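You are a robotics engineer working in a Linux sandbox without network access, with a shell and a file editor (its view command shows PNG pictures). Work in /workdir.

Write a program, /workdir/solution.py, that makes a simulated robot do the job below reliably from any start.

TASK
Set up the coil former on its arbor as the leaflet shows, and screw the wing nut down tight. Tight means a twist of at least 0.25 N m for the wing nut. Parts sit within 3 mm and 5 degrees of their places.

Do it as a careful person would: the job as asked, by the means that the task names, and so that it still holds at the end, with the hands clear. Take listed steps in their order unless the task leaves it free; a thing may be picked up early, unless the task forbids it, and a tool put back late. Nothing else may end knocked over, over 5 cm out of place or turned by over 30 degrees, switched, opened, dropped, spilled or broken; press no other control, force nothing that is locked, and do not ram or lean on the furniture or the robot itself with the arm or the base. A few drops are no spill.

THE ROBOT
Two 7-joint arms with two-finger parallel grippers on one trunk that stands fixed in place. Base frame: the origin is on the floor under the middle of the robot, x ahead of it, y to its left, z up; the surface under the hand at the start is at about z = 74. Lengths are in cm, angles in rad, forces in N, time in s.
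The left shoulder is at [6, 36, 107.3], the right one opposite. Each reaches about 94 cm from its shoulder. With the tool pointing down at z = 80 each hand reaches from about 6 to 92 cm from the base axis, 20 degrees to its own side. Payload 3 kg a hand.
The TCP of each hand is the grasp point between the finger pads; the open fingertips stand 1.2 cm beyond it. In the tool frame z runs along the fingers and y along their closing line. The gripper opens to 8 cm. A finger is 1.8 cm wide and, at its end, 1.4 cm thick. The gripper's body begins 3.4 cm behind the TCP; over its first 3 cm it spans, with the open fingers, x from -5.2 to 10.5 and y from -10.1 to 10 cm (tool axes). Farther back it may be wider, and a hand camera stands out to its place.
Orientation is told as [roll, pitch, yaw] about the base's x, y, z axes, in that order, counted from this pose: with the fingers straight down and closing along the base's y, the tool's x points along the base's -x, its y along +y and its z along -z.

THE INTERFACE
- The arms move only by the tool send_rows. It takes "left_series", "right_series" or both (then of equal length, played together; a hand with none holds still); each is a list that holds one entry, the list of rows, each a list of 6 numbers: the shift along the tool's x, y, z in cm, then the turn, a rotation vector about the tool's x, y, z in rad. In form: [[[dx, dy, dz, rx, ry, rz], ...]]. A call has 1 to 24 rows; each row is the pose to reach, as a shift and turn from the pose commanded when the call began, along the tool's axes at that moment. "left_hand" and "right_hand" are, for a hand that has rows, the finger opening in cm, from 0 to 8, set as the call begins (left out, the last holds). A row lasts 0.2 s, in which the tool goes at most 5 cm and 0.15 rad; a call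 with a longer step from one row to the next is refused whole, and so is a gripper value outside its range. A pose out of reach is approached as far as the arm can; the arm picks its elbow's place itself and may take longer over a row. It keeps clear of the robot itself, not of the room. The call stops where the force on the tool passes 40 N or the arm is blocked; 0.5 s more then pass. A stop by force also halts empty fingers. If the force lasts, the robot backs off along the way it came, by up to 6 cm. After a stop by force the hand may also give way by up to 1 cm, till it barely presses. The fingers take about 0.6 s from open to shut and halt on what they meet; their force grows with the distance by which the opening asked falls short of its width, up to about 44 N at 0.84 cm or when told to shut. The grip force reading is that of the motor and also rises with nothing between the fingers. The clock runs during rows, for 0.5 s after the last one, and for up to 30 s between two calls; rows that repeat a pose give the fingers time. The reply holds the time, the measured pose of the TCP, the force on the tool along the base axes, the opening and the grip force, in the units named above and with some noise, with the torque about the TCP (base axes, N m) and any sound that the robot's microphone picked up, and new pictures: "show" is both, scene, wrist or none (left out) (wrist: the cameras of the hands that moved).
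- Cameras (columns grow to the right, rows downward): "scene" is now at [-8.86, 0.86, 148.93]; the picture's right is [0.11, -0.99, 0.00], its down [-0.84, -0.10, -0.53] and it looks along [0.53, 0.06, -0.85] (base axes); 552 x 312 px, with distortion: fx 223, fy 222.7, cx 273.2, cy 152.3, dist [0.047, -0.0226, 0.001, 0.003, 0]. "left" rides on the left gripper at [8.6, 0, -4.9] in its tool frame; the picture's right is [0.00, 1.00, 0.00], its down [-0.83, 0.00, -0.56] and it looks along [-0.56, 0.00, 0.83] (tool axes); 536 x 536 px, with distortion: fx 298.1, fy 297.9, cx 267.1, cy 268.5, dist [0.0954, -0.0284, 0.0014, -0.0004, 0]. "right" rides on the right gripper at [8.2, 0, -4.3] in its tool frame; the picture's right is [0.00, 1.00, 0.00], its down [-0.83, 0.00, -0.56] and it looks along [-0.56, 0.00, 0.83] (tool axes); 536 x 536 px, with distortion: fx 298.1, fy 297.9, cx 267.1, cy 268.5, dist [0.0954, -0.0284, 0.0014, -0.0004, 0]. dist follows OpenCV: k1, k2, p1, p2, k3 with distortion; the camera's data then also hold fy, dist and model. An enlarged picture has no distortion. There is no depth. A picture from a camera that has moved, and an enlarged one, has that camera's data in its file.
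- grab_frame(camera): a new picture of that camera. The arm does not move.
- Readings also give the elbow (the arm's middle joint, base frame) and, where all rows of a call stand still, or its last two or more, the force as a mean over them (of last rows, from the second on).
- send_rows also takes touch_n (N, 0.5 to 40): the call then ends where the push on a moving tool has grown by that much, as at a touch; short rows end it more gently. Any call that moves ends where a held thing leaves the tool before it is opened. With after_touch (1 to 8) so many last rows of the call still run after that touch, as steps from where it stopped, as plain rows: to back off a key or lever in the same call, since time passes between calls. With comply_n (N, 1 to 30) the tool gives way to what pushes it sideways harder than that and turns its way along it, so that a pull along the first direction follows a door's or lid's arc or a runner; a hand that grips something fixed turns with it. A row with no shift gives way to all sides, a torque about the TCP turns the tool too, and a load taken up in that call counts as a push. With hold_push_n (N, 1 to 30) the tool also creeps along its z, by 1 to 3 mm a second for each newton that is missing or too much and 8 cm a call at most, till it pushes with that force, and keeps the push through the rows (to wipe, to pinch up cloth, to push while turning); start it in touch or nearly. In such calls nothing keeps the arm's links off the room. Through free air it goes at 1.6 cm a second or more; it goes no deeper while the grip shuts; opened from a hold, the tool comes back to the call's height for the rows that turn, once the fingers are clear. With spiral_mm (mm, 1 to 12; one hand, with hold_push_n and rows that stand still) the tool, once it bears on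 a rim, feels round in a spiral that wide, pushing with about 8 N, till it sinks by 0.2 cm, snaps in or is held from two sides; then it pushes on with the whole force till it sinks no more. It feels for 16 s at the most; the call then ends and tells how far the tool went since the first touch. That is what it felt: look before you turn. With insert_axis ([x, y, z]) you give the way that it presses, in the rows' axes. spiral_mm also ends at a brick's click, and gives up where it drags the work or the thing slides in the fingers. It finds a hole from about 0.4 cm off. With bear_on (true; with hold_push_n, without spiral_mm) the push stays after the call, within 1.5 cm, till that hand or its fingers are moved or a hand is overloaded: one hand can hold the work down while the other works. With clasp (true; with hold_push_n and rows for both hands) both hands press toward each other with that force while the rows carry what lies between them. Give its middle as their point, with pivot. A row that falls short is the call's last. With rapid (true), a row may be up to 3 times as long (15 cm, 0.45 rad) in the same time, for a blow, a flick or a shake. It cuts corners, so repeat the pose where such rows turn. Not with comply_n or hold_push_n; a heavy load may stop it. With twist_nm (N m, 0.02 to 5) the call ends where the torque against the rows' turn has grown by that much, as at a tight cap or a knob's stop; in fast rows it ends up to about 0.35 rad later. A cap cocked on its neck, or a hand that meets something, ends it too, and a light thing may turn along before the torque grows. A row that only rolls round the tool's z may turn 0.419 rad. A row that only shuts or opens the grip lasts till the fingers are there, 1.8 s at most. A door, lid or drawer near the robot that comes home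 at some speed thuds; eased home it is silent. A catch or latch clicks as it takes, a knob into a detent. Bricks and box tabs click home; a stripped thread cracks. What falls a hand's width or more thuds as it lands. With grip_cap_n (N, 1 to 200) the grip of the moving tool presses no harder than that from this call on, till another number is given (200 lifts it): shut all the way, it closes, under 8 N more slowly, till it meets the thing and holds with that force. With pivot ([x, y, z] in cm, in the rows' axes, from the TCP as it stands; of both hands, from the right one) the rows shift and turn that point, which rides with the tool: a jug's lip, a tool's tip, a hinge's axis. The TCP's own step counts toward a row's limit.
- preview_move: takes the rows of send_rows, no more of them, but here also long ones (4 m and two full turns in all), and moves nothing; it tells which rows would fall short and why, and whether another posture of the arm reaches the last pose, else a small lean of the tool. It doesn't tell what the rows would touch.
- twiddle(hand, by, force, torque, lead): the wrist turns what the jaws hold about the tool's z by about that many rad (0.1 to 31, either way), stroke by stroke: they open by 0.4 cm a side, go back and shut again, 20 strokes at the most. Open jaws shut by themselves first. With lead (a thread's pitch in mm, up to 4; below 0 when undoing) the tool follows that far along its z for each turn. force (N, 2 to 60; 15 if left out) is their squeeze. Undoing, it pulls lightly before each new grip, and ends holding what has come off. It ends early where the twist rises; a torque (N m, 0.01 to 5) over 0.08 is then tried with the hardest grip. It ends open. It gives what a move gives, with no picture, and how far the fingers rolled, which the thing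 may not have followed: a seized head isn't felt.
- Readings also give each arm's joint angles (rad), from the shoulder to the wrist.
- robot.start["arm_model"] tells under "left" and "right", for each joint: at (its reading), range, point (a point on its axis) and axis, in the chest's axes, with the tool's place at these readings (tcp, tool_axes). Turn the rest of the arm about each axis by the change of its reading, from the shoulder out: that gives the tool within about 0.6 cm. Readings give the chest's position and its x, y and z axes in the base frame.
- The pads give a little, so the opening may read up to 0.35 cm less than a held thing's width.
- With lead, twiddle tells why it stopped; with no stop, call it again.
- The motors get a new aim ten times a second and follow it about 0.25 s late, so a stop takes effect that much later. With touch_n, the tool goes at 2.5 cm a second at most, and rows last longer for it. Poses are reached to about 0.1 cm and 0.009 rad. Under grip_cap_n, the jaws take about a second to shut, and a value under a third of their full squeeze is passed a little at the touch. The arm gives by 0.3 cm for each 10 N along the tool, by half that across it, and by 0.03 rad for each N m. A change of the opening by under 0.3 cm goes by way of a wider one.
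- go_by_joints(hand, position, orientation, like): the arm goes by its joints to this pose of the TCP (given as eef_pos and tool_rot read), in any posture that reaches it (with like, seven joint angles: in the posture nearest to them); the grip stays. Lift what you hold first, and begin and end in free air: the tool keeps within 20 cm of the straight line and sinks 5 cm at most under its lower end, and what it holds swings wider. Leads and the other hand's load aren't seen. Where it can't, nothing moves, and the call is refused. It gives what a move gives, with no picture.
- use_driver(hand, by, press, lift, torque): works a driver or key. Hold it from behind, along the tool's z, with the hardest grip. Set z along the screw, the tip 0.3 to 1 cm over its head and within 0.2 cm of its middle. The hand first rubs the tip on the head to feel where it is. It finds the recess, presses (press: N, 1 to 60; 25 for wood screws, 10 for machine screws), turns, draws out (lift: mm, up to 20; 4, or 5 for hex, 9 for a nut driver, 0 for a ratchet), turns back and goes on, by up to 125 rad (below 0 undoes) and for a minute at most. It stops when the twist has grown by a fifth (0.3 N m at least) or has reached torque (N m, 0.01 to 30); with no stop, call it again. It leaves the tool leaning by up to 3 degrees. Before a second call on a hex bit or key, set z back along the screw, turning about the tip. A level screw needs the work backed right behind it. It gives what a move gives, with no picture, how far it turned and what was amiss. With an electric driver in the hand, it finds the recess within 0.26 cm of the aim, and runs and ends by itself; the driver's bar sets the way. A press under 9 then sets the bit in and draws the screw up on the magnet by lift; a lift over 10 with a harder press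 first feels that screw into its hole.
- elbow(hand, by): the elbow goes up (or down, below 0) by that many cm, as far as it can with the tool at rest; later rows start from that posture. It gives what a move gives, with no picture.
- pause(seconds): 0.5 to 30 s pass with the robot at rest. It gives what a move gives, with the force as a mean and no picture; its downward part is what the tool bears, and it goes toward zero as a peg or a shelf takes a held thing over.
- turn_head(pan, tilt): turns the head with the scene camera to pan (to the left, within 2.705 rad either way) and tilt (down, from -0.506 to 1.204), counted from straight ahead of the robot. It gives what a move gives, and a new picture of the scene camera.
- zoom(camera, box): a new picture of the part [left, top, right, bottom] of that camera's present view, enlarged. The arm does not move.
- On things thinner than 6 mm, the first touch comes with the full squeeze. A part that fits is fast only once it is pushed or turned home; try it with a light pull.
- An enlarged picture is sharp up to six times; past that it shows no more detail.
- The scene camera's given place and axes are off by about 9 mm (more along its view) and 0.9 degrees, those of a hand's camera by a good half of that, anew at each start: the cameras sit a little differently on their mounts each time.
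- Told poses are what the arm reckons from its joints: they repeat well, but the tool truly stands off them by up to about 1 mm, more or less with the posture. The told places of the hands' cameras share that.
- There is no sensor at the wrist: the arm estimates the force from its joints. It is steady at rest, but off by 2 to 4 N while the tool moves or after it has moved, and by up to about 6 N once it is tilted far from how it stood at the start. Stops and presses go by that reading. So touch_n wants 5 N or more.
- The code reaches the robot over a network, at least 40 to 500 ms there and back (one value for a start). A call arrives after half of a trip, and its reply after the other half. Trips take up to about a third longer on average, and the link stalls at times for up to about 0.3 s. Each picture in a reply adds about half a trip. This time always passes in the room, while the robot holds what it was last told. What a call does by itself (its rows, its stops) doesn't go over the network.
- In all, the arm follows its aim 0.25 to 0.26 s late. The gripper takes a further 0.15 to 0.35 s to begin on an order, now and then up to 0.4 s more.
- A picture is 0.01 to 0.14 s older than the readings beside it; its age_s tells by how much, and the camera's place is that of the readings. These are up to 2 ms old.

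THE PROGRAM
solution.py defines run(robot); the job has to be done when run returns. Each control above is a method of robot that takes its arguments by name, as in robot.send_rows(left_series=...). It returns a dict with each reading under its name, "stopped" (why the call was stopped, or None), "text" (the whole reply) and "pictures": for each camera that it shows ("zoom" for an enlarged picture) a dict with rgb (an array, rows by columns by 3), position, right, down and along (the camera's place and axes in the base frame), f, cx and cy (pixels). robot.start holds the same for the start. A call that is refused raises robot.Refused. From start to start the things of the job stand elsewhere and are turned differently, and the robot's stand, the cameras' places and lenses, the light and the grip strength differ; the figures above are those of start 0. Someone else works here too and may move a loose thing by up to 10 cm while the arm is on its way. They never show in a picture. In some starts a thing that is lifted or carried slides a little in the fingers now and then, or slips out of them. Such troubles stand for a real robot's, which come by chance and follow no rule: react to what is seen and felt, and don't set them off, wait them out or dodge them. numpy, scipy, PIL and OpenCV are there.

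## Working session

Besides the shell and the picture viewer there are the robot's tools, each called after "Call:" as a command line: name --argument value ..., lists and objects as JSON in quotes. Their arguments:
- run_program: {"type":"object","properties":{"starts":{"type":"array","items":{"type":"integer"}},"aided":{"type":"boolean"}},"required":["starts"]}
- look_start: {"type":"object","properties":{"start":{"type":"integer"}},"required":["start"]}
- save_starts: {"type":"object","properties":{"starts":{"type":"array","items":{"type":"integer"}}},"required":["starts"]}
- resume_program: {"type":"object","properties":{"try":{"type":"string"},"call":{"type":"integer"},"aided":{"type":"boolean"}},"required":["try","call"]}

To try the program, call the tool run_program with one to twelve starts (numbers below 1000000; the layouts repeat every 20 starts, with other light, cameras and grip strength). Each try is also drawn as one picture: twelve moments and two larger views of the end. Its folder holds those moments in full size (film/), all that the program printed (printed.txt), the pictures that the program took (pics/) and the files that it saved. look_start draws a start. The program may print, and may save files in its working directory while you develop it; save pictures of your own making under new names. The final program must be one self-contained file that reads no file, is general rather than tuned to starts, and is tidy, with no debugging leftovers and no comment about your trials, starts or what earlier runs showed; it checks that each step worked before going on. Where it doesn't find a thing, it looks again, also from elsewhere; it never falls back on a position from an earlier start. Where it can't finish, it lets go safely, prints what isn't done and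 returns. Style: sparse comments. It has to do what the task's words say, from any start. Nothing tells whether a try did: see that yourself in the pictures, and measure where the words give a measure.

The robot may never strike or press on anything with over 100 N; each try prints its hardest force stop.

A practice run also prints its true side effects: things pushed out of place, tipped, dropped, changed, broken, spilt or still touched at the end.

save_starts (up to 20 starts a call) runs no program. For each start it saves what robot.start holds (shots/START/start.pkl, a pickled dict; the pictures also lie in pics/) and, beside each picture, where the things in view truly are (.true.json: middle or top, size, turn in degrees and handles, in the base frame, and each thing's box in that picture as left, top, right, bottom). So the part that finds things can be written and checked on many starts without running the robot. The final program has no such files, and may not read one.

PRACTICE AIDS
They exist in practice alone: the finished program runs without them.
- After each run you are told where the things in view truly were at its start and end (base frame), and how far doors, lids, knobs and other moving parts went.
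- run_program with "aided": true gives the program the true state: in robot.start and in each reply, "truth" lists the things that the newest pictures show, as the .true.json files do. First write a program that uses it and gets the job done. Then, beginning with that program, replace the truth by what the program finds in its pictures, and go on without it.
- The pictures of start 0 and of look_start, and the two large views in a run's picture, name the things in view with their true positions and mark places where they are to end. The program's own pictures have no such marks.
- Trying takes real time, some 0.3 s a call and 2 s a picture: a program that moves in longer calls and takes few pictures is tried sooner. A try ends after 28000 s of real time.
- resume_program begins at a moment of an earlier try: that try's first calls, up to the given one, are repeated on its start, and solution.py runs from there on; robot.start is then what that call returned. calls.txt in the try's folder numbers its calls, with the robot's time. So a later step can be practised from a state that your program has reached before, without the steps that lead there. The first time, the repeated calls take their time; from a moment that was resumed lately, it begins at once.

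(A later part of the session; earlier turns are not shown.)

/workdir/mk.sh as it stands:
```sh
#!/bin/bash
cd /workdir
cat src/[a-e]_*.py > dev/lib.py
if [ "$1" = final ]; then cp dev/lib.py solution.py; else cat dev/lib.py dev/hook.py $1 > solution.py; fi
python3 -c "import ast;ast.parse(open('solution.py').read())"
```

```bash
cd /workdir && cat src/b_vision.py && cat dev/hook.py && ls dev
```

```text
# ---------------------------------------------------------------- vision

class View:
    """A picture with its camera. `fix` is the camera's shift and turn on its mount, in its own axes;
    `blinds` are the known things, which hide others; `bench` is the bench's tint."""

    def __init__(self, picture, fix=np.zeros(6), blinds=(), bench=None):
        self.picture, self.blinds = picture, list(blinds)
        self.image = cv2.GaussianBlur(picture["rgb"].astype(np.float32), (0, 0), 0.7)
        self.size = np.array(self.image.shape[1::-1])
        steps = np.linalg.norm(self.image[::3, 1:] - self.image[::3, :-1], axis=2)
        self.faint = max(4.0, 3.0 * np.percentile(steps, 40))
        axes = np.array([picture["right"], picture["down"], picture["along"]]).T
        u, _, v = np.linalg.svd(axes)
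        self.told = frame(picture["position"], u @ v)
        self.bench = bench_tint(self.image) if bench is None else bench
        self.fields = {}
        self.mount(fix)

    def mount(self, fix):
        self.pose = self.told @ frame(fix[:3], spin(*fix[3:]))
        self.eye = self.pose[:3, 3]

    def project(self, P):
        p = self.picture
        q = (P - self.eye) @ self.pose[:3, :3]
        depth = np.maximum(q[..., 2], 0.5)
        x, y = q[..., 0] / depth, q[..., 1] / depth
        if p.get("dist") is not None:
            k1, k2, p1, p2, k3 = p["dist"]
            r = np.minimum(x * x + y * y, 2.2)
            gain = 1 + r * (k1 + r * (k2 + r * k3))
            x, y = x * gain + 2 * p1 * x * y + p2 * (r + 2 * x * x), y * gain + p1 * (r + 2 * y * y) + 2 * p2 * x * y
        return np.stack([p["f"] * x + p["cx"], p.get("fy", p["f"]) * y + p["cy"]], axis=-1)

    def holds(self, pixels, margin=3):
        return ((pixels > margin) & (pixels < self.size - 1 - margin)).all(axis=-1)

    def colours(self, pixels):
        return sample(self.image, pixels, cv2.BORDER_REPLICATE)

    def scale(self, point):
        return self.picture["f"] / max(1.0, (point - self.eye) @ self.pose[:3, 2])

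    def edges(self, shape, T):
        """The shape's edges that show in this picture, and their share of all that face the camera."""
        P, tangents = shape.edges(put(inv(T), self.eye))
        world = put(T, P)
        seen = self.holds(self.project(world))
        for other, S in self.blinds:
            seen &= ~other.hides(put(inv(S), world), put(inv(S), self.eye))
        return P[seen], tangents[seen], seen.mean() if len(seen) else 0.0

    def across(self, P, tangents):
        pixels = self.project(P)
        ways = unit(self.project(P + 0.01 * tangents) - pixels)
        return pixels, ways, ways[:, ::-1] * (-1, 1)

    def match(self, P, tangents, reach):
        """For each point the nearest edge across its line: pixel, normal, strength."""
        pixels, ways, normals = self.across(P, tangents)
        span = np.ceil(2.2 * reach + 2)
        offsets = np.arange(-span, span + 0.1, 0.5)
        lines = pixels[:, None] + offsets[:, None] * normals[:, None]
        profile = sum(self.colours(lines + k * ways[:, None]) for k in (-1.5, 0, 1.5)) / 3
        slope = np.linalg.norm(profile[:, 2:] - profile[:, :-2], axis=2)
        offsets = offsets[1:-1]
        strength = slope ** 2 / (slope ** 2 + self.faint ** 2)
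        strength[:, 1:-1] *= (slope[:, 1:-1] >= slope[:, 2:]) & (slope[:, 1:-1] > slope[:, :-2])
        strength[:, [0, -1]] = 0
        rows = np.arange(len(P))
        best = np.clip((strength * np.exp(-0.5 * (offsets / reach) ** 2)).argmax(axis=1), 1, len(offsets) - 2)
        a, b, c = (slope[rows, best + k] for k in (-1, 0, 1))
        offset = offsets[best] + np.clip(0.25 * (a - c) / np.minimum(a - 2 * b + c, -1e-6), -0.5, 0.5)
        return pixels + offset[:, None] * normals, normals, strength[rows, best]

    def support(self, P, tangents):
        """How well the picture bears these edges out, from 0 to 1."""
        if len(P) < 12:
            return 0.0
        slack = max(0.8, 0.03 * self.scale(P.mean(axis=0)))
        targets, _, strength = self.match(P, tangents, slack)
        miss = np.linalg.norm(targets - self.project(P), axis=1)
        return float(np.mean(strength * np.exp(-0.5 * (miss / slack) ** 2)))

    def field(self, blur):
        blur = round(blur * 2) / 2
        if blur not in self.fields:
            self.fields[blur] = edge_field(self.image, self.faint, blur)
        return self.fields[blur]


def sample(image, pixels, border=cv2.BORDER_CONSTANT):
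    pixels = np.clip(pixels, -9, 9999).astype(np.float32)
    return cv2.remap(np.float32(image), pixels[..., 0], pixels[..., 1], cv2.INTER_LINEAR, borderMode=border)


def edge_field(image, faint, blur):
    """Edge directions with the angle doubled, so that clutter cancels out."""
    gx, gy = (cv2.Sobel(image, cv2.CV_32F, dx, 1 - dx, scale=0.125) for dx in (1, 0))
    xx, yy, xy = (gx * gx).sum(axis=2), (gy * gy).sum(axis=2), (gx * gy).sum(axis=2)
    field = np.dstack([xx - yy, 2 * xy]) / (xx + yy + np.float32(faint) ** 2)[..., None]
    return cv2.GaussianBlur(field, (0, 0), blur)


def doubled(normals):
    x, y = normals[..., 0], normals[..., 1]
    return np.stack([x * x - y * y, 2 * x * y], axis=-1)


def tints(colours):
    logs = np.log(colours + 4)
    return logs[..., 1:2] - logs[..., ::2]


def likeness(tint, kind):
    return np.exp(-0.5 * (((tint - kind[:2]) / kind[2:]) ** 2).sum(axis=-1))


def bench_tint(image):
    tint = tints(image[::4, ::4]).reshape(-1, 2)
    green = (tint.sum(axis=1) > 0.17) & (tint.min(axis=1) > -0.03) & (image[::4, ::4, 1].ravel() > 45)
    return np.median(tint[green], axis=0) if green.sum() > 200 else np.array([0.12, 0.16])


def bare(view, slack):
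    return np.linalg.norm(tints(view.image) - view.bench, axis=2) < slack


def bench_likeness(tint):
    return np.clip((tint[..., 0] + 0.13) / 0.07, 0, 1) * np.clip((tint[..., 1] + 0.2) / 0.08, 0, 1)


def slide(view, shape, T, reach):
    """Shifts a pose across the line of sight to where its edges fit the picture best."""
    P, tangents, _ = view.edges(shape, T)
    if len(P) < 12:
        return T, 0.0
    pixels, _, normals = view.across(put(T, P[::2]), tangents[::2] @ T[:3, :3].T)
    scale = view.scale(T[:3, 3])
    step = max(1.0, reach * scale / 22)
    shifts = np.stack(np.meshgrid(*[np.arange(-reach * scale, reach * scale + 0.1, step)] * 2), -1).reshape(-1, 2)
    found = sample(view.field(max(1.0, step)), pixels[None] + shifts[:, None])
    scores = (found * doubled(normals)).sum(axis=2).mean(axis=1)
    return shifted(T, *(view.pose[:3, :2] @ shifts[scores.argmax()] / scale)), scores.max()


def settle(residuals, x, leeway, reach):
    """Robust Gauss-Newton steps. `residuals(x)` gives pixels and weights; x is held near 0 by `leeway`."""
    for _ in range(2):
        r, weights = residuals(x)
        J = np.array([(residuals(x + 1e-4 * e)[0] - r) / 1e-4 for e in np.eye(len(x))]).T
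        w = 0.1 * weights / (1 + (r / (0.7 * reach)) ** 2) ** 2
        x = x - np.linalg.solve(J.T @ (J * w[:, None]) + np.diag(leeway ** -2.0), J.T @ (w * r) + x / leeway ** 2)
    return x


def moved(T, x):
    return frame(T[:3, 3] + T[:3, :3] @ x[:3], T[:3, :3] @ spin(*x[3:6]))


def fit(views, shape, T, leeway, start=None, reach=0.25):
    """Fits a pose near T (`leeway` along and about its own axes) to the edges; gives it and its support."""
    leeway = np.maximum(leeway, 1e-4)
    offset = np.eye(4) if start is None else inv(T) @ start
    x = np.r_[offset[:3, 3], spin_of(offset[:3, :3])]
    for k, share in enumerate((1, 0.7, 0.45, 0.3, 0.2, 0.14, 0.1)):
        now = moved(T, x)
        if k in (0, 3):
            seen = [(view, *view.edges(shape, now)[:2]) for view in views]
            seen = [entry for entry in seen if len(entry[1]) >= 12]
        if not seen:
            return T, 0.0
        pixels = max(0.9, max(0.03, reach * share) * views[0].scale(now[:3, 3]))
        matches = [view.match(put(now, P), tangents @ now[:3, :3].T, pixels) for view, P, tangents in seen]

        def residuals(x):
            S = moved(T, x)
            return (np.concatenate([((view.project(put(S, P)) - m[0]) * m[1]).sum(axis=1)
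                                    for (view, P, _), m in zip(seen, matches)]),
                    np.concatenate([m[2] for m in matches]))

        x = settle(residuals, x, leeway, pixels)
    now = moved(T, x)
    return now, float(np.mean([view.support(put(now, P), t @ now[:3, :3].T) for view, P, t in seen]))


def best_fit(view, shape, guesses, reach, leeway):
    """The pose that fits the picture best, from the guesses slid at their heights; with its support."""
    def onto_level(guess):
        T, score = slide(view, shape, guess, reach)
        ray = T[:3, 3] - view.eye
        return shifted(T, *(ray * (guess[2, 3] - T[2, 3]) / ray[2])), score

    ranked = sorted(map(onto_level, guesses), key=lambda found: -found[1])
    leeway = np.array(leeway) * (1, 1, 1, 1, 1, shape is not COLLAR)
    return max((fit([view], shape, T, leeway) for T, _ in ranked[:4]), key=lambda found: found[1])


def sighting(view, arbor):
    """The arbor's pose by one picture from a camera whose place is known only roughly; with its support."""
    ray = unit(arbor[:3, 3] - view.eye)
    start, _ = max((slide(view, ARBOR, shifted(arbor, *(depth * ray)), 2.0) for depth in (-1.2, -0.6, 0, 0.6, 1.2)),
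                   key=lambda found: found[1])
    return fit([view], ARBOR, arbor, np.array([2, 2, 2, 0.02, 0.02, 0.2]), start)


def calibrate(views, sightings, arbor):
    """Fits the arbor's pose and the camera's place on its mount to pictures from several sides."""
    def unpack(x):
        for view in views:
            view.mount(x[:6])
        return frame(arbor[:3, 3] + x[6:9], spin(0, 0, x[9]) @ arbor[:3, :3])

    def residuals(x):
        S = unpack(x)
        return (np.concatenate([((view.project(put(S, P)) - m[0]) * m[1]).sum(axis=1)
                                for view, (P, _), m in zip(views, edges, matches)]),
                np.concatenate([m[2] for m in matches]))

    x = np.zeros(10)
    leeway = np.array([0.7, 0.7, 0.9, 0.012, 0.012, 0.012, 3, 3, 0.3, 0.3])
    edges = [view.edges(ARBOR, T)[:2] for view, T in zip(views, sightings)]
    for reaches in ((200, 20, 6, 3), (3, 2), (2, 1.5)):
        matches = [view.match(put(T, P), t @ T[:3, :3].T, reaches[-1])
                   for view, (P, t), T in zip(views, edges, sightings)]
        for reach in reaches:
            x = settle(residuals, x, leeway, reach)
        S = unpack(x)
        sightings = [S] * len(views)
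    return S, x[:6], float(np.mean([view.support(put(S, P), t @ S[:3, :3].T) for view, (P, t) in zip(views, edges)]))


def from_above(view, middle, span, height, cell):
    """The picture laid flat on a level plane: rows along y, columns along x."""
    steps = np.arange(-span, span + cell / 2, cell)
    X, Y = np.meshgrid(middle[0] + steps, middle[1] + steps)
    P = np.dstack([X, Y, np.full_like(X, height)])
    pixels = view.project(P)
    shown = view.holds(pixels) & ((P - view.eye) @ view.pose[:3, 2] > 1)
    return view.colours(pixels), shown, P


def proposals(view, shape, middle, span, height, count, cell=0.16):
    """Level poses where the picture is most like the shape's top face at this height, by outline and tint."""
    image, shown, P = from_above(view, middle, span + 7, height + shape.height, cell)
    tint = tints(image) - view.bench
    layers = np.dstack([edge_field(image, 1.3 * view.faint, 1.0), likeness(tint, shape.tint), bench_likeness(tint)])
    layers = (layers * shown[..., None]).astype(np.float32)
    half = int((shape.length / 2 + 1.5) / cell)
    grid = np.dstack(np.meshgrid(*[np.arange(-half, half + 1) * cell] * 2) + (np.zeros((2 * half + 1,) * 2),))
    rims = [shape.body.ring(0, step=0.1)] + [hole.ring(0, 0.06, 0.1) for hole in shape.holes]
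    rims += [s.ring(0) for s in shape.solids[-4:]] if shape is ARBOR else []
    points, tangents = (np.vstack(part) for part in zip(*rims))
    yaws = np.arange(0, np.pi, np.pi / (1 if shape in (COLLAR, NUT) else 30))
    best = np.full(shown.shape, -1.0, np.float32)
    which = np.zeros(shown.shape)
    for yaw in yaws:
        R = spin(0, 0, yaw)
        template = np.zeros((*grid.shape[:2], 4), np.float32)
        columns, rows = (np.round(points @ R.T / cell).astype(int)[:, :2] + half).T
        np.add.at(template[..., :2], (rows, columns), -doubled(tangents @ R.T) / len(points))
        side = shape.body.aside(grid @ R)
        face = (side < -0.1) & np.all([hole.aside(grid @ R) > 0.1 for hole in shape.holes], axis=0)
        around = (side > 0.4) & (side < 1.2)
        template[..., 2] = 0.4 * face / face.sum() - 0.3 * around / around.sum()
        template[..., 3] = (0.0 if shape is CHEEK else 0.2) * around / around.sum() - 0.2 * face / face.sum()
        score = np.pad(cv2.matchTemplate(layers, template, cv2.TM_CCORR), half, constant_values=-1)
        which[score > best] = yaw
        best = np.maximum(best, score)
    best[~shown | (np.abs(P[..., :2] - middle[:2]).max(axis=2) > span)] = -1
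    found = []
    while len(found) < count and best.max() > 0.3:
        k = np.unravel_index(best.argmax(), best.shape)
        found.append((level(*P[k][:2], height, which[k]), float(best[k])))
        best[np.linalg.norm(P[..., :2] - P[k][:2], axis=2) < 0.7 * shape.width] = -1
    return found


def silhouette(view, shape, T, grown=0.15):
    mask = np.zeros(view.image.shape[:2], np.uint8)
    for solid in shape.solids:
        pixels = np.clip(view.project(put(T, solid.cloud(0.6))), -5000, 5000)
        cv2.fillConvexPoly(mask, cv2.convexHull(pixels.round().astype(np.int32)), 1)
    return cv2.dilate(mask, np.ones((1 + 2 * round(grown * view.scale(T[:3, 3])),) * 2, np.uint8))


def unexplained(view, shape):
    """How far each pixel has the shape's tint while none of the view's known things accounts for it."""
    tint = tints(view.image) - view.bench
    known = np.zeros(tint.shape[:2])
    for other, T in view.blinds:
        known = np.maximum(known, silhouette(view, other, T) * (likeness(tint, other.tint) if other.tint else 1))
    return np.clip(likeness(tint, shape.tint) - 1.3 * known, 0, 1)


class Evidence:
    """What one picture says about a part that may lie in any way."""

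    def __init__(self, view, shape, near):
        self.view, self.shape, self.scale = view, shape, view.scale(near)
        self.tinted = unexplained(view, shape)
        known = np.zeros(self.tinted.shape, np.uint8)
        for other, T in view.blinds:
            for pixel in view.project(put(T, view.edges(other, T)[0])) if other.tint else ():
                cv2.circle(known, tuple(int(v) for v in pixel), round(0.13 * self.scale), 1, -1)
        edges = edge_field(view.image, view.faint, 0.5) * (1 - known * (self.tinted < 0.5))[..., None]
        self.layers = np.dstack([edges, self.tinted - bare(view, 0.09)]).astype(np.float32)
        self.blurred = None

    def blur(self, blur):
        self.blurred = cv2.GaussianBlur(self.layers, (0, 0), blur * self.scale)
        gain = 0.6 * blur * self.scale
        self.blurred[..., :2] *= gain / np.hypot(1, gain * np.linalg.norm(self.blurred[..., :2], axis=2))[..., None]

    def rate(self, places, turns):
        P, tangents, sides, shown = self.shape.sketch
        toward = np.einsum("nij,ni->nj", turns, self.view.eye - places)
        P, tangents = P @ turns.transpose(0, 2, 1), tangents @ turns.transpose(0, 2, 1)
        pixels = self.view.project(places[:, None] + P)
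        scales = self.view.picture["f"] / np.linalg.norm(toward, axis=1)[:, None, None]
        ways = (self.view.project(places[:, None] + P + 0.1 * tangents) - pixels) / (0.1 * scales)
        lines = -(sample(self.blurred, pixels)[..., :2] * doubled(ways)).sum(axis=2) - 0.15
        inside = sample(self.blurred, self.view.project(places[:, None] + 0.8 * P[:, ::3]))[..., 2]
        return 2 * (lines * shown[(toward @ sides.T).argmax(axis=1)]).mean(axis=1) + 0.4 * inside.mean(axis=1)


def hunt(views, shape, near, chance):
    """Likely poses, the best first, of a part that lies somewhere over `near`, by pictures from several sides."""
    clues = [Evidence(view, shape, near) for view in views]
    reach = 2 + shape.length / 4
    grid = chance.uniform((-reach, -reach, BENCH), (reach, reach, BENCH + 13), (30000, 3)) + near * (1, 1, 0)
    weights = np.prod([sample(cv2.GaussianBlur(clue.tinted, (0, 0), 0.25 * shape.width * clue.scale),
                              clue.view.project(grid[None]))[0] + 0.01 for clue in clues], axis=0, dtype=float) ** 1.5
    places = grid[chance.choice(len(grid), 6000, p=weights / weights.sum())]
    slight = Rotation.from_euler("xyz", chance.normal(0, (0.25, 0.25, 9), (3000, 3)))
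    turns = np.vstack([slight.as_matrix(), Rotation.from_quat(chance.normal(size=(3000, 4))).as_matrix()])

    def rate(places, turns):
        lowest = places[:, 2] + (turns[:, 2] @ shape.sketch[0].T).min(axis=1)
        return sum(clue.rate(places, turns) for clue in clues) - np.maximum(BENCH - lowest, 0)

    size = 0.2 + shape.length / 36
    for share, count in ((1, 60), (0.75, 48), (0.5, 32), (0.35, 20), (0.22, 10)):
        for clue in clues:
            clue.blur(share * size)
        scores = np.concatenate([rate(places[k:k + 1000], turns[k:k + 1000]) for k in range(0, len(places), 1000)])
        places, turns = (part[np.argsort(-scores)[:count]] for part in (places, turns))
        for _ in range(5):
            steps = chance.normal(0, share * size, (count, 24, 6)) * np.linspace(0, 1.5, 24)[:, None]
            twists = steps[..., 3:] / (0.4 * np.array([shape.width, shape.length, shape.length]) + 0.5)
            places = places[:, None] + steps[..., :3]
            turns = turns[:, None] @ Rotation.from_rotvec(twists.reshape(-1, 3)).as_matrix().reshape(count, 24, 3, 3)
            scores = rate(places.reshape(-1, 3), turns.reshape(-1, 3, 3)).reshape(count, 24)
            places, turns, scores = (part[np.arange(count), scores.argmax(axis=1)] for part in (places, turns, scores))
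    return [frame(places[k] - turns[k] @ shape.middle, turns[k]) for k in np.argsort(-scores)]


def leaflet_foot(view, arbor):
    """The line where the bench meets the bright leaflet behind the arbor; its y points into the leaflet."""
    X, Y = np.meshgrid(np.arange(-16, 16.1, 0.5), np.arange(6, 22, 0.1))
    found = []
    for turn in np.arange(-0.16, 0.161, 0.01):
        T = arbor @ level(0, 0, 0, turn)
        pixels = view.project(put(T, np.dstack([X, Y, 0 * X])))
        colours, shown = view.colours(pixels), view.holds(pixels)
        bright = np.log(colours.sum(axis=2) + 12)
        green = np.linalg.norm(tints(colours) - view.bench, axis=2) < 0.1
        steps = (np.clip((bright[6:] - bright[:-6]) / 0.4, 0, 1) * green[:-6] * shown[6:] * shown[:-6]).mean(axis=1)
        found.append((steps.max(), T @ level(0, Y[steps.argmax() + 1, 0], 0, 0)))
    score, foot = max(found, key=lambda entry: entry[0])
    return foot if score > 0.4 else None




# ---- dev hooks
import pickle as _pk, time as _tm, traceback as _tb, sys as _sys
np.set_printoptions(precision=3, suppress=True, linewidth=220)
cv2.setNumThreads(1)
_out = open('trace.txt', 'w', buffering=1)
_print = print
_DROP, _SALT, _MAXCALLS, _MAXWALL = 0.0, 0, 1100, 3000
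_t0 = _tm.time()


def print(*a, **k):
    _print(*a, file=_out, **k)
    if _sys._getframe(1).f_code.co_name in ('run', 'build', 'tighten'):
        _print(*a, **k)


_N = {'former cheek': 'cheek', 'large former block': 'large block', 'small former block': 'small block', 'clamp collar': 'collar', 'wing nut': 'wing nut'}
_state = {'n': 0, 'calls': 0, 'truth': None, 'job': None, 'dropped': set(), 'rng': None}


def _overlay(view, shape, T):
    im = view.picture['rgb'][..., ::-1].copy()
    P, _, _ = view.edges(shape, T)
    if len(P):
        for u in view.project(put(T, P)):
            cv2.circle(im, (int(round(u[0] * 16)), int(round(u[1] * 16))), 10, (255, 255, 0), -1, cv2.LINE_AA, 4)
    return im


def _rel(T):
    job = _state['job']
    if job is None or job.arbor is None:
        return f'{T[:3, 3]} yaw {yaw_of(T):.3f}'
    Q = inv(job.arbor) @ T
    return f'{np.round(Q[:3, 3], 2)} yaw {yaw_of(Q):.2f} tilt {tilt_of(Q):.2f}'


def _err(shape, S):
    near = [t for t in (_state['truth'] or []) if _N.get(t['name']) == shape.name]
    if not near:
        return ''
    c = put(S, np.array([0, 0, 1.2 if shape is NUT else shape.height / 2]))
    t = min(near, key=lambda t: np.linalg.norm(c - t['centre']))
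    return f" err {np.round(c - t['centre'], 2)} yaw {np.degrees(wrap(yaw_of(S) - np.radians(t['yaw']), np.pi)):.1f} tt {t['tilt']}"


def _note(view, shape, T, S, support):
    _state['n'] += 1
    who = _sys._getframe(2)
    while who.f_code.co_name in ('<genexpr>', '<listcomp>', '<lambda>'):
        who = who.f_back
    name = f"f{_state['n']:03d}_{who.f_code.co_name}_{shape.name.split()[0]}"
    cv2.imwrite(name + '.jpg', _overlay(view, shape, S))
    print(f"    {name} sup {support:.2f} {_rel(S)} moved {np.round((inv(T) @ S)[:3, 3], 2)}{_err(shape, S)}")


_best_fit, _sighting, _hunt, _fit = best_fit, sighting, hunt, fit


def best_fit(view, shape, guesses, *a):
    S, support = _best_fit(view, shape, guesses, *a)
    _note(view, shape, guesses[len(guesses) // 2], S, support)
    return S, support


def sighting(view, T):
    S, support = _sighting(view, T)
    _note(view, ARBOR, T, S, support)
    return S, support


def hunt(views, shape, near, chance):
    _state['views'], _state['fits'], _state['near'] = views, [], near
    return _hunt(views, shape, near, chance)


def fit(views, shape, T, *a):
    r = _fit(views, shape, T, *a)
    if len(views) > 1:
        _state['fits'].append(r)
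    return r


def _dump(v):
    return dict(picture=v.picture, pose=v.pose, bench=v.bench, blinds=[(b.name, B, None if b.tint else float(b.solids[0].middle[1] - 0.7) * 2) for b, B in v.blinds])


_examine = Workplace.examine


def _examine2(self, shape, point, guesses=()):
    _state['views'], _state['fits'] = None, []
    built = self.built
    ok = _examine(self, shape, point, guesses)
    if _state['views']:
        _state['n'] += 1
        name = f"f{_state['n']:03d}_examine_{shape.name.split()[0]}"
        S, support = max(_state['fits'], key=lambda e: e[1], default=(np.eye(4), 0))
        cv2.imwrite(name + '.jpg', np.hstack([_overlay(v, shape, S) for v in _state['views']]))
        print(f"EXAMINE {name} {ok} sup {[round(f[1], 2) for f in _state['fits']]} {_rel(S)}{_err(shape, S)}")
        _pk.dump(dict(views=[_dump(v) for v in _state['views']], shape=shape.name, near=_state['near'], S=S, ok=ok, built=built, arbor=self.arbor, foot=self.foot,
                      truth=_state['truth'], loose=[(p.shape.name, p.pose, p.askew) for p in self.loose], rests=[p.pose for p in self.rests]), open(name + '.pkl', 'wb'))
    return ok


Workplace.examine = _examine2
_strays = Workplace.strays


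def _strays2(self, view, middle, shape):
    _state['n'] += 1
    name = f"f{_state['n']:03d}_strays_{shape.name.split()[0]}"
    u = unexplained(view, shape)
    cv2.imwrite(name + '.jpg', np.hstack([view.picture['rgb'][..., ::-1], np.uint8(255 * np.dstack([u, u, np.maximum(u, 0.3 * (1 - self.stage))]))]))
    r = list(_strays(self, view, middle, shape))
    print('  ', name, [np.round(put(inv(self.arbor), p)[:2], 1) for p in r])
    return r


Workplace.strays = _strays2
_calibrate = calibrate


def calibrate(views, sightings, arbor):
    r = _calibrate(views, sightings, arbor)
    print('  calibrated', r[0][:3, 3], f'{yaw_of(r[0]):.4f}', r[1], f'{r[2]:.2f}')
    return r


_follow = Arm.follow


def _follow2(self, poses, opening=None, **options):
    job = _state['job']
    if _DROP and _sys._getframe(1).f_code.co_name == 'carry' and _sys._getframe(2).f_code.co_name == 'bring_over' and job.built not in _state['dropped']:
        _state['dropped'].add(job.built)
        if _state['rng'].random() < _DROP:
            far = np.array([apart(T, poses[-1]) for T in poses])
            ks = np.flatnonzero((far < 13) & (far > 0.5))
            k = max(1, int(_state['rng'].choice(ks)) - 2)
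            if _follow(self, poses[:k]) is None:
                _follow(self, poses[k:k + 3], min(8, self.opening + 1.5))
                print('TESTDROP', job.load.shape.name, _rel(self.pose))
                self.grip(0)
            return 'dropped'
    return _follow(self, poses, opening, **options)


Arm.follow = _follow2


class _Robot:
    def __init__(self, robot):
        self._r = robot
        self.start, self.Refused = robot.start, robot.Refused

    def __getattr__(self, name):
        def call(**k):
            _state['calls'] += 1
            if _state['calls'] > _MAXCALLS or _tm.time() - _t0 > _MAXWALL:
                print('Not finished: dev guard')
                raise SystemExit
            r = getattr(self._r, name)(**k)
            if r.get('truth') and r.get('pictures'):
                _state['truth'] = r['truth']
            if name in ('send_rows', 'twiddle', 'pause', 'go_by_joints'):
                job = _state['job']
                side = 'left' if 'left_series' in k or k.get('hand') == 'left' else job.arm.side if name == 'pause' else 'right'
                o = {a: b for a, b in k.items() if not a.endswith('series')}
                T = tool(r[side + '_eef_pos'], *r[side + '_tool_rot'][::-1])
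                p = put(inv(job.arbor), T[:3, 3]) if job and job.arbor is not None else T[:3, 3]
                print(f"  #{_state['calls']} t{r['time']} {side[0]} n{len(k.get(side + '_series', [[]])[0])} {o or ''} -> {np.round(p, 2)} {r[side + '_tool_rot']} F{r[side + '_wrist_force']} Mz {r[side + '_ft_torque'][2]} w{r[side + '_grip_width']} g{r[side + '_gripper_force']}",
                      ('STOP ' + str(r['stopped'])) if r['stopped'] else '', [l for l in r['text'].split('\n') if 'sound' in l.lower() or 'heard' in l.lower()] or '')
            if name == 'preview_move' and 'fall short' in r['text']:
                print('  preview', r['text'][:200].replace('\n', ' '))
            return r
        return call


def _trace(cls, name):
    f = getattr(cls, name)

    def g(self, *a, **k):
        _state['job'] = self
        print(name, *[getattr(x, 'side', None) or getattr(x, 'name', None) or getattr(getattr(x, 'shape', None), 'name', '') for x in a], f'(built {self.built} wall {_tm.time() - _t0:.0f})')
        return f(self, *a, **k)
    setattr(cls, name, g)


for _n in ('get_bearings', 'take_stock', 'search', 'pick', 'lay_down', 'nudge', 'relocate', 'slip_on', 'check_step', 'start_nut', 'screw_down', 'tighten', 'withdraw'):
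    _trace(Job, _n)

_run = run


def run(robot):
    _state['rng'] = np.random.default_rng([_SALT, int(abs(robot.start['pictures']['scene']['rgb'][::7, ::7].astype(int).sum()))])
    try:
        _run(_Robot(robot))
    except SystemExit:
        pass
    finally:
        _print('cpu', _tm.process_time(), 'wall', _tm.time() - _t0, file=_out)
arbors.pkl
base.py
drop.py
fix006.npy
hook.py
lib.py
meas.py
meas2.py
meas3.py
meas4.py
mont.py
poses006.pkl
t_askew.py
t_cal.py
t_cal2.py
t_clear.py
t_det.py
t_hunt0.py
t_map.py
t_nut.py
t_plan.py
t_plan2.py
t_shape.py
tr.py
tri.py
v0.py
x1.py
x2.py
x3.py
x_common.py
```

```bash
cd /workdir && ./mk.sh && grep -c "_DROP = 0.8" solution.py
```

```text
0
```

Call:
run_program --starts '[20,21,22,23,24,25,26,27,28,29,30,31]' --aided true

```text
start 20: the program ran to its end; ended at 519 s after 325 calls; force stops 0; side effects: none; picture: runs/022_start20/film.png
truly, at the start (base frame, cm): former cheek middle [29.2, 18.9, 75.9], turned -75.0 degrees; large former block middle [27.2, -18.4, 74.8], turned -7.0 degrees; former cheek middle [37.6, 21.5, 75.9], turned -73.0 degrees; small former block middle [28.3, 3.8, 74.8], turned 55.0 degrees; former cheek middle [46.0, 24.2, 75.9], turned -71.0 degrees; clamp collar middle [53.6, 3.3, 74.5], turned 94.0 degrees; wing nut middle [41.3, -17.9, 75.2], turned -123.0 degrees; coil former leaflet middle [67.2, 3.8, 87.3], turned -91.0 degrees; scrap tray middle [48.5, 43.0, 75.2], turned -90.0 degrees; clutch spindle middle [46.0, 57.3, 79.6], turned -90.0 degrees; gear cover middle [46.0, 59.0, 79.8], turned -90.0 degrees; stripped gear middle [46.0, 59.7, 78.6], turned -90.0 degrees; gearbox leaflet middle [68.4, 59.0, 87.3], turned -90.0 degrees; cheek rest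 middle [37.6, 21.5, 74.8], turned -73.0 degrees
truly, at the end (base frame, cm): former cheek middle [46.0, 4.0, 82.6], turned -90.0 degrees; large former block middle [46.0, 4.0, 79.5], turned -90.0 degrees; former cheek middle [46.0, 4.0, 78.4], turned -91.0 degrees; small former block middle [46.0, 4.0, 81.6], turned 90.0 degrees; former cheek middle [46.0, 4.0, 80.5], turned -90.0 degrees; clamp collar middle [46.0, 4.0, 83.4], turned 95.0 degrees; wing nut middle [46.0, 4.0, 85.1], turned 174.0 degrees; gear cover middle [46.0, 59.0, 79.8], turned -90.0 degrees; scrap tray middle [48.5, 43.0, 75.2], turned -90.0 degrees; new gear middle [47.0, 73.5, 77.0], turned -90.0 degrees
The wing nut took a twist of 0.96 N m.
Done: the former is built and the wing nut is tight.

start 21: the program ran to its end; ended at 470 s after 269 calls; force stops 0; side effects: none; picture: runs/022_start21/film.png
truly, at the start (base frame, cm): former cheek middle [43.9, 28.0, 75.9], turned -84.0 degrees; large former block middle [57.4, -7.9, 74.8], turned 113.0 degrees; former cheek middle [52.6, 29.1, 75.9], turned -82.0 degrees; small former block middle [43.2, 7.4, 74.8], turned 4.0 degrees; former cheek middle [61.3, 30.3, 75.9], turned -80.0 degrees; clamp collar middle [52.5, 3.5, 74.5], turned -82.0 degrees; wing nut middle [47.3, -5.3, 75.2], turned -150.0 degrees; coil former leaflet middle [78.3, 12.1, 87.3], turned -88.0 degrees; cheek rest middle [52.6, 29.1, 74.8], turned -82.0 degrees; scrap tray middle [58.5, 53.0, 75.2], turned -90.0 degrees; clutch spindle middle [56.0, 67.3, 79.6], turned -90.0 degrees; gear cover middle [56.0, 69.0, 79.8], turned -90.0 degrees; stripped gear middle [56.0, 69.7, 78.6], turned -90.0 degrees
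truly, at the end (base frame, cm): former cheek middle [56.0, 14.0, 82.6], turned -90.0 degrees; large former block middle [56.0, 14.0, 79.5], turned 90.0 degrees; former cheek middle [56.0, 14.0, 78.4], turned -90.0 degrees; small former block middle [56.0, 14.0, 81.6], turned -90.0 degrees; former cheek middle [56.0, 14.0, 80.5], turned -90.0 degrees; clamp collar middle [56.0, 14.0, 83.4], turned -82.0 degrees; wing nut middle [56.0, 14.0, 85.1], turned -176.0 degrees; gear cover middle [56.0, 69.0, 79.8], turned -90.0 degrees; scrap tray middle [58.5, 53.0, 75.2], turned -90.0 degrees
The wing nut took a twist of 0.88 N m.
Done: the former is built and the wing nut is tight.

start 22: the program ran to its end; ended at 479 s after 279 calls; force stops 0; side effects: none; picture: runs/022_start22/film.png
truly, at the start (base frame, cm): former cheek middle [34.8, 9.8, 75.9], turned -94.0 degrees; large former block middle [50.6, -36.2, 74.8], turned -138.0 degrees; former cheek middle [43.6, 9.4, 75.9], turned -92.0 degrees; small former block middle [42.0, -17.3, 74.8], turned 46.0 degrees; former cheek middle [52.4, 9.1, 75.9], turned -90.0 degrees; clamp collar middle [38.5, -5.6, 74.5], turned -14.0 degrees; wing nut middle [47.2, 0.7, 75.2], turned 170.0 degrees; coil former leaflet middle [73.5, -8.3, 87.3], turned -92.0 degrees; scrap tray middle [53.5, 28.0, 75.2], turned -90.0 degrees; clutch spindle middle [51.0, 42.3, 79.6], turned -90.0 degrees; gear cover middle [51.0, 44.0, 79.8], turned -90.0 degrees; stripped gear middle [51.0, 44.7, 78.6], turned -90.0 degrees; cheek rest middle [43.6, 9.4, 74.8], turned -92.0 degrees; gearbox leaflet middle [73.4, 44.0, 87.3], turned -90.0 degrees
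truly, at the end (base frame, cm): former cheek middle [51.0, -11.0, 82.6], turned -90.0 degrees; large former block middle [51.0, -11.0, 79.5], turned -90.0 degrees; former cheek middle [51.0, -11.0, 80.5], turned -90.0 degrees; small former block middle [51.0, -11.0, 81.6], turned 90.0 degrees; former cheek middle [51.0, -11.0, 78.4], turned -90.0 degrees; clamp collar middle [51.0, -11.0, 83.4], turned -13.0 degrees; wing nut middle [51.0, -11.0, 85.1], turned 90.0 degrees; gear cover middle [51.0, 44.0, 79.8], turned -90.0 degrees; new gear middle [52.0, 58.5, 77.0], turned -90.0 degrees; gear block middle [52.0, 58.5, 74.9], turned -90.0 degrees
The wing nut took a twist of 0.74 N m.
Done: the former is built and the wing nut is tight.

start 23: the program ran to its end; ended at 536 s after 290 calls; force stops 0; side effects: none; picture: runs/022_start23/film.png
truly, at the start (base frame, cm): former cheek middle [33.7, 24.5, 75.9], turned -78.0 degrees; large former block middle [46.9, -11.8, 74.8], turned -77.0 degrees; former cheek middle [42.3, 26.6, 75.9], turned -76.0 degrees; small former block middle [27.4, 9.9, 74.8], turned 114.0 degrees; former cheek middle [50.8, 28.8, 75.9], turned -74.0 degrees; clamp collar middle [41.0, -1.9, 74.5], turned 91.0 degrees; wing nut middle [35.2, -6.0, 75.2], turned -91.0 degrees; coil former leaflet middle [67.5, 9.2, 87.3], turned -91.0 degrees; clutch spindle middle [46.0, 62.3, 79.6], turned -90.0 degrees; gear cover middle [46.0, 64.0, 79.8], turned -90.0 degrees; stripped gear middle [46.0, 64.7, 78.6], turned -90.0 degrees; scrap tray middle [48.5, 48.0, 75.2], turned -90.0 degrees; cheek rest middle [42.3, 26.6, 74.8], turned -76.0 degrees; gearbox leaflet middle [68.4, 64.0, 87.3], turned -90.0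 degrees
truly, at the end (base frame, cm): former cheek middle [46.0, 9.0, 80.5], turned -90.0 degrees; large former block middle [46.0, 9.0, 79.5], turned -90.0 degrees; former cheek middle [46.0, 9.0, 78.4], turned -90.0 degrees; small former block middle [46.0, 9.0, 81.6], turned 90.0 degrees; former cheek middle [46.0, 9.0, 82.6], turned -90.0 degrees; clamp collar middle [46.0, 9.0, 83.4], turned 91.0 degrees; wing nut middle [46.0, 9.0, 85.1], turned -174.0 degrees; gear cover middle [46.0, 64.0, 79.8], turned -90.0 degrees; scrap tray middle [48.5, 48.0, 75.2], turned -90.0 degrees; cheek rest middle [42.3, 26.6, 74.8], turned -76.0 degrees
Trouble: the large block is not where it was.
The wing nut took a twist of 0.77 N m.
Done: the former is built and the wing nut is tight.

start 24: the program ran to its end; ended at 266 s after 173 calls; force stops 0; side effects: none; picture: runs/022_start24/film.png
truly, at the start (base frame, cm): former cheek middle [28.1, 26.5, 75.9], turned -108.0 degrees; large former block middle [38.0, -6.2, 74.8], turned -156.0 degrees; former cheek middle [36.5, 24.0, 75.9], turned -106.0 degrees; small former block middle [29.9, 3.5, 74.8], turned -16.0 degrees; former cheek middle [45.0, 21.6, 75.9], turned -104.0 degrees; clamp collar middle [32.4, 10.7, 74.5], turned -151.0 degrees; wing nut middle [26.6, -19.7, 75.2], turned 64.0 degrees; coil former leaflet middle [68.7, 1.5, 87.3], turned -91.0 degrees; clutch spindle middle [46.0, 57.3, 79.6], turned -90.0 degrees; gear cover middle [46.0, 59.0, 79.8], turned -90.0 degrees; stripped gear middle [46.0, 59.7, 78.6], turned -90.0 degrees; scrap tray middle [48.5, 43.0, 75.2], turned -90.0 degrees; gearbox leaflet middle [68.4, 59.0, 87.3], turned -90.0 degrees;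 cheek rest middle [36.5, 24.0, 74.8], turned -106.0 degrees
truly, at the end (base frame, cm): former cheek middle [38.8, 10.8, 74.7], turned -108.0 degrees; large former block middle [46.0, 4.0, 79.5], turned -90.0 degrees; former cheek middle [38.8, 10.0, 74.2], turned -130.0 degrees; small former block middle [29.9, 3.5, 74.8], turned -16.0 degrees; former cheek middle [46.0, 4.0, 78.4], turned -90.0 degrees; clamp collar middle [32.4, 10.7, 74.5], turned -151.0 degrees; wing nut middle [26.6, -19.7, 75.2], turned 64.0 degrees; gear cover middle [46.0, 59.0, 79.8], turned -90.0 degrees; clutch spindle middle [46.0, 57.3, 79.6], turned -90.0 degrees; scrap tray middle [48.5, 43.0, 75.2], turned -90.0 degrees; new gear middle [47.0, 73.5, 77.0], turned -90.0 degrees; gearbox leaflet middle [68.4, 59.0, 87.3], turned -90.0 degrees
Trouble: the cheek slipped out of the fingers.
Trouble: the cheek slipped out of the fingers.
Trouble: the cheek is out of reach.
Trouble: the cheek is out of reach.
Trouble: the cheek is out of reach.
Trouble: the cheek is out of reach.
Trouble: the cheek is out of reach.
Trouble: the cheek is out of reach.
Trouble: the cheek is out of reach.
Trouble: the cheek is out of reach.
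Not done: cheek, small block, cheek, collar, wing nut.

start 25: the program ran to its end; ended at 489 s after 255 calls; force stops 0; side effects: none; picture: runs/022_start25/film.png
truly, at the start (base frame, cm): former cheek middle [38.4, 17.7, 75.9], turned -119.0 degrees; large former block middle [35.3, -4.2, 74.8], turned 113.0 degrees; former cheek middle [46.3, 13.7, 75.9], turned -117.0 degrees; small former block middle [44.2, -9.3, 74.8], turned -143.0 degrees; former cheek middle [54.1, 9.8, 75.9], turned -115.0 degrees; clamp collar middle [42.2, -18.2, 74.5], turned 112.0 degrees; wing nut middle [55.8, -20.7, 75.2], turned 62.0 degrees; coil former leaflet middle [72.6, -3.9, 87.3], turned -92.0 degrees; scrap tray middle [53.5, 33.0, 75.2], turned -90.0 degrees; clutch spindle middle [51.0, 47.3, 79.6], turned -90.0 degrees; cheek rest middle [46.3, 13.7, 74.8], turned -117.0 degrees; gear cover middle [51.0, 49.0, 79.8], turned -90.0 degrees; stripped gear middle [51.0, 49.7, 78.6], turned -90.0 degrees; gearbox leaflet middle [73.4, 49.0, 87.3], turned -90.0 degrees
truly, at the end (base frame, cm): former cheek middle [51.0, -6.0, 82.6], turned -90.0 degrees; large former block middle [51.0, -6.0, 79.5], turned 90.0 degrees; former cheek middle [51.0, -6.0, 80.5], turned -90.0 degrees; small former block middle [51.0, -6.0, 81.6], turned -90.0 degrees; former cheek middle [51.0, -6.0, 78.4], turned -90.0 degrees; clamp collar middle [51.0, -6.0, 83.4], turned 112.0 degrees; wing nut middle [51.0, -6.0, 85.1], turned -7.0 degrees; gear cover middle [51.0, 49.0, 79.8], turned -90.0 degrees; clutch spindle middle [51.0, 47.3, 79.6], turned -90.0 degrees; new gear middle [52.0, 63.5, 77.0], turned -90.0 degrees; gear block middle [52.0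, 63.5, 74.9], turned -90.0 degrees
The wing nut took a twist of 0.95 N m.
Done: the former is built and the wing nut is tight.

start 26: the program ran to its end; ended at 467 s after 261 calls; force stops 0; side effects: none; picture: runs/022_start26/film.png
truly, at the start (base frame, cm): former cheek middle [38.9, 25.7, 75.9], turned -96.0 degrees; large former block middle [43.5, 13.0, 74.8], turned -74.0 degrees; former cheek middle [47.7, 25.1, 75.9], turned -94.0 degrees; small former block middle [43.8, -2.3, 74.8], turned 115.0 degrees; former cheek middle [56.5, 24.5, 75.9], turned -92.0 degrees; clamp collar middle [36.4, 7.4, 74.5], turned 64.0 degrees; wing nut middle [33.9, -6.4, 75.2], turned -46.0 degrees; scrap tray middle [53.5, 48.0, 75.2], turned -90.0 degrees; clutch spindle middle [51.0, 62.3, 79.6], turned -90.0 degrees; gear cover middle [51.0, 64.0, 79.8], turned -90.0 degrees; cheek rest middle [47.7, 25.1, 74.8], turned -94.0 degrees; stripped gear middle [51.0, 64.7, 78.6], turned -90.0 degrees; gearbox leaflet middle [73.3, 64.0, 87.3], turned -90.0 degrees; coil former leaflet middle [72.4, 10.3, 87.3], turned -91.0 degrees
truly, at the end (base frame, cm): former cheek middle [51.0, 9.0, 82.6], turned -90.0 degrees; large former block middle [51.0, 9.0, 79.5], turned -90.0 degrees; former cheek middle [51.0, 9.0, 78.4], turned -90.0 degrees; small former block middle [51.0, 9.0, 81.6], turned 90.0 degrees; former cheek middle [51.0, 9.0, 80.5], turned -90.0 degrees; clamp collar middle [51.0, 9.0, 83.4], turned 64.0 degrees; wing nut middle [51.0, 9.0, 85.1], turned -115.0 degrees; clutch spindle middle [51.0, 62.3, 79.6], turned -90.0 degrees; gear cover middle [51.0, 64.0, 79.8], turned -90.0 degrees; scrap tray middle [53.5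, 48.0, 75.2], turned -90.0 degrees
The wing nut took a twist of 0.93 N m.
Done: the former is built and the wing nut is tight.

start 27: the program ran to its end; ended at 442 s after 263 calls; force stops 0; side effects: none; picture: runs/022_start27/film.png
truly, at the start (base frame, cm): former cheek middle [32.8, 16.8, 75.9], turned -92.0 degrees; large former block middle [46.2, -23.9, 74.8], turned 178.0 degrees; former cheek middle [41.6, 16.8, 75.9], turned -90.0 degrees; small former block middle [46.8, -15.7, 74.8], turned -29.0 degrees; former cheek middle [50.4, 16.8, 75.9], turned -88.0 degrees; clamp collar middle [57.8, -13.5, 74.5], turned 40.0 degrees; wing nut middle [37.2, -15.8, 75.2], turned -125.0 degrees; clutch spindle middle [51.0, 52.3, 79.6], turned -90.0 degrees; scrap tray middle [53.5, 38.0, 75.2], turned -90.0 degrees; gear cover middle [51.0, 54.0, 79.8], turned -90.0 degrees; coil former leaflet middle [72.4, 0.5, 87.3], turned -89.0 degrees; gearbox leaflet middle [73.3, 54.0, 87.3], turned -90.0 degrees; stripped gear middle [51.0, 54.7, 78.6], turned -90.0 degrees; cheek rest middle [41.6, 16.8, 74.8], turned -90.0 degrees
truly, at the end (base frame, cm): former cheek middle [51.0, -1.0, 82.6], turned -89.0 degrees; large former block middle [51.0, -1.0, 79.5], turned -89.0 degrees; former cheek middle [51.0, -1.0, 80.5], turned -89.0 degrees; small former block middle [51.0, -1.0, 81.6], turned -89.0 degrees; former cheek middle [51.0, -1.0, 78.4], turned -89.0 degrees; clamp collar middle [51.0, -1.0, 83.4], turned 41.0 degrees; wing nut middle [51.0, -1.0, 85.1], turned -172.0 degrees; gear cover middle [51.0, 54.0, 79.8], turned -90.0 degrees; scrap tray middle [53.5, 38.0, 75.2], turned -90.0 degrees; new gear middle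 [52.0, 68.5, 77.0], turned -90.0 degrees; gear block middle [52.0, 68.5, 74.9], turned -90.0 degrees
The wing nut took a twist of 0.72 N m.
Done: the former is built and the wing nut is tight.

start 28: the program ran to its end; ended at 487 s after 292 calls; force stops 0; side effects: none; picture: runs/022_start28/film.png
truly, at the start (base frame, cm): former cheek middle [34.8, 23.1, 75.9], turned -72.0 degrees; large former block middle [36.8, 2.6, 74.8], turned 155.0 degrees; former cheek middle [43.1, 26.1, 75.9], turned -70.0 degrees; small former block middle [46.1, -8.5, 74.8], turned 54.0 degrees; former cheek middle [51.4, 29.0, 75.9], turned -68.0 degrees; clamp collar middle [57.6, 5.9, 74.5], turned 96.0 degrees; wing nut middle [36.7, 11.6, 75.2], turned -162.0 degrees; coil former leaflet middle [72.9, 10.5, 87.3], turned -87.0 degrees; cheek rest middle [43.1, 26.1, 74.8], turned -70.0 degrees; clutch spindle middle [51.0, 62.3, 79.6], turned -90.0 degrees; scrap tray middle [53.5, 48.0, 75.2], turned -90.0 degrees; gear cover middle [51.0, 64.0, 79.8], turned -90.0 degrees; stripped gear middle [51.0, 64.7, 78.6], turned -90.0 degrees
truly, at the end (base frame, cm): former cheek middle [51.0, 9.0, 82.6], turned -90.0 degrees; large former block middle [51.0, 9.0, 79.5], turned 90.0 degrees; former cheek middle [51.0, 9.0, 78.4], turned -90.0 degrees; small former block middle [51.0, 9.0, 81.6], turned 90.0 degrees; former cheek middle [51.0, 9.0, 80.5], turned -90.0 degrees; clamp collar middle [51.0, 9.0, 83.4], turned 52.0 degrees; wing nut middle [51.0, 9.0, 85.1], turned -173.0 degrees; gear cover middle [51.0, 64.0, 79.8], turned -90.0 degrees; scrap tray middle [53.5, 48.0, 75.2], turned -90.0 degrees
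The wing nut took a twist of 0.88 N m.
Done: the former is built and the wing nut is tight.

start 29: the program ran to its end; ended at 664 s after 443 calls; force stops 0; side effects: none; picture: runs/022_start29/film.png
truly, at the start (base frame, cm): former cheek middle [29.1, 16.0, 75.9], turned -106.0 degrees; large former block middle [36.2, -6.1, 74.8], turned -70.0 degrees; former cheek middle [37.7, 13.8, 75.9], turned -104.0 degrees; small former block middle [46.2, -26.2, 74.8], turned 109.0 degrees; former cheek middle [46.2, 11.6, 75.9], turned -102.0 degrees; clamp collar middle [33.3, -22.9, 74.5], turned -76.0 degrees; wing nut middle [54.0, -2.4, 75.2], turned 55.0 degrees; coil former leaflet middle [68.1, -2.7, 87.3], turned -90.0 degrees; clutch spindle middle [46.0, 47.3, 79.6], turned -90.0 degrees; scrap tray middle [48.5, 33.0, 75.2], turned -90.0 degrees; gear cover middle [46.0, 49.0, 79.8], turned -90.0 degrees; stripped gear middle [46.0, 49.7, 78.6], turned -90.0 degrees; cheek rest middle [37.7, 13.8, 74.8], turned -104.0 degrees; gearbox leaflet middle [68.4, 49.0, 87.3], turned -90.0 degrees
truly, at the end (base frame, cm): former cheek middle [46.0, -6.0, 82.6], turned -90.0 degrees; former cheek middle [46.0, -6.0, 80.5], turned -90.0 degrees; former cheek middle [46.0, -6.0, 78.4], turned -90.0 degrees; clamp collar middle [46.0, -6.0, 83.4], turned -76.0 degrees; wing nut middle [46.0, -6.0, 85.1], turned -8.0 degrees; scrap tray middle [48.5, 33.0, 75.2], turned -90.0 degrees; gearbox leaflet middle [68.4, 49.0, 87.3], turned -90.0 degrees
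Trouble: the cheek is out of reach.
Trouble: the cheek is out of reach.
Trouble: the cheek is out of reach.
Trouble: the cheek is out of reach.
Trouble: the cheek is out of reach.
Trouble: the cheek is out of reach.
Trouble: the wing nut is not where it was.
The wing nut took a twist of 0.59 N m.
Done: the former is built and the wing nut is tight.

start 30: the program ran to its end; ended at 421 s after 277 calls; force stops 0; side effects: none; picture: runs/022_start30/film.png
truly, at the start (base frame, cm): former cheek middle [56.8, 17.1, 75.9], turned -72.0 degrees; large former block middle [60.2, 5.4, 74.8], turned 167.0 degrees; former cheek middle [65.1, 20.1, 75.9], turned -70.0 degrees; small former block middle [59.5, -19.4, 74.8], turned -39.0 degrees; former cheek middle [73.4, 23.0, 75.9], turned -68.0 degrees; clamp collar middle [73.9, -12.7, 74.5], turned 1.0 degrees; wing nut middle [68.8, -22.0, 75.2], turned 67.0 degrees; cheek rest middle [65.1, 20.1, 74.8], turned -70.0 degrees; scrap tray middle [73.5, 38.0, 75.2], turned -90.0 degrees
truly, at the end (base frame, cm): former cheek middle [71.0, -1.0, 80.5], turned -90.0 degrees; large former block middle [71.0, -1.0, 79.5], turned 90.0 degrees; former cheek middle [71.0, -1.0, 78.4], turned -90.0 degrees; small former block middle [71.0, -1.0, 81.6], turned -90.0 degrees; former cheek middle [71.0, -1.0, 82.6], turned -90.0 degrees; clamp collar middle [71.0, -1.0, 83.4], turned 2.0 degrees; wing nut middle [71.0, -1.0, 86.0], turned 67.0 degrees
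Trouble: the wing nut slipped out of the fingers.
Trouble: the wing nut is not where it was.
Trouble: the wing nut was not found.
Trouble: the wing nut was not found.
Trouble: the wing nut was not found.
Trouble: the wing nut was not found.
Trouble: the wing nut was not found.
Trouble: the wing nut was not found.
Trouble: the wing nut was not found.
Trouble: the wing nut was not found.
Trouble: the wing nut was not found.
Not done: wing nut.

start 31: the program ran to its end; ended at 429 s after 267 calls; force stops 0; side effects: none; picture: runs/022_start31/film.png
truly, at the start (base frame, cm): former cheek middle [38.0, 14.1, 75.9], turned -89.0 degrees; large former block middle [44.1, -23.9, 74.8], turned 169.0 degrees; former cheek middle [46.8, 14.5, 75.9], turned -87.0 degrees; small former block middle [58.1, -22.1, 74.8], turned -145.0 degrees; former cheek middle [55.6, 14.9, 75.9], turned -85.0 degrees; clamp collar middle [46.1, 1.0, 74.5], turned 11.0 degrees; wing nut middle [48.3, -11.5, 75.2], turned 23.0 degrees; cheek rest middle [46.8, 14.5, 74.8], turned -87.0 degrees; scrap tray middle [58.5, 38.0, 75.2], turned -90.0 degrees; coil former leaflet middle [78.9, 0.6, 87.3], turned -91.0 degrees; clutch spindle middle [56.0, 52.3, 79.6], turned -90.0 degrees; gear cover middle [56.0, 54.0, 79.8], turned -90.0 degrees
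truly, at the end (base frame, cm): former cheek middle [56.0, -1.0, 82.6], turned -90.0 degrees; large former block middle [56.0, -1.0, 79.5], turned 90.0 degrees; former cheek middle [56.0, -1.0, 80.5], turned -90.0 degrees; small former block middle [56.0, -1.0, 81.6], turned -90.0 degrees; former cheek middle [56.0, -1.0, 78.4], turned -90.0 degrees; clamp collar middle [56.0, -1.0, 83.4], turned 10.0 degrees; wing nut middle [56.0, -1.0, 85.1], turned 6.0 degrees; gear cover middle [56.0, 54.0, 79.8], turned -90.0 degrees
The wing nut took a twist of 0.66 N m.
Done: the former is built and the wing nut is tight.
```

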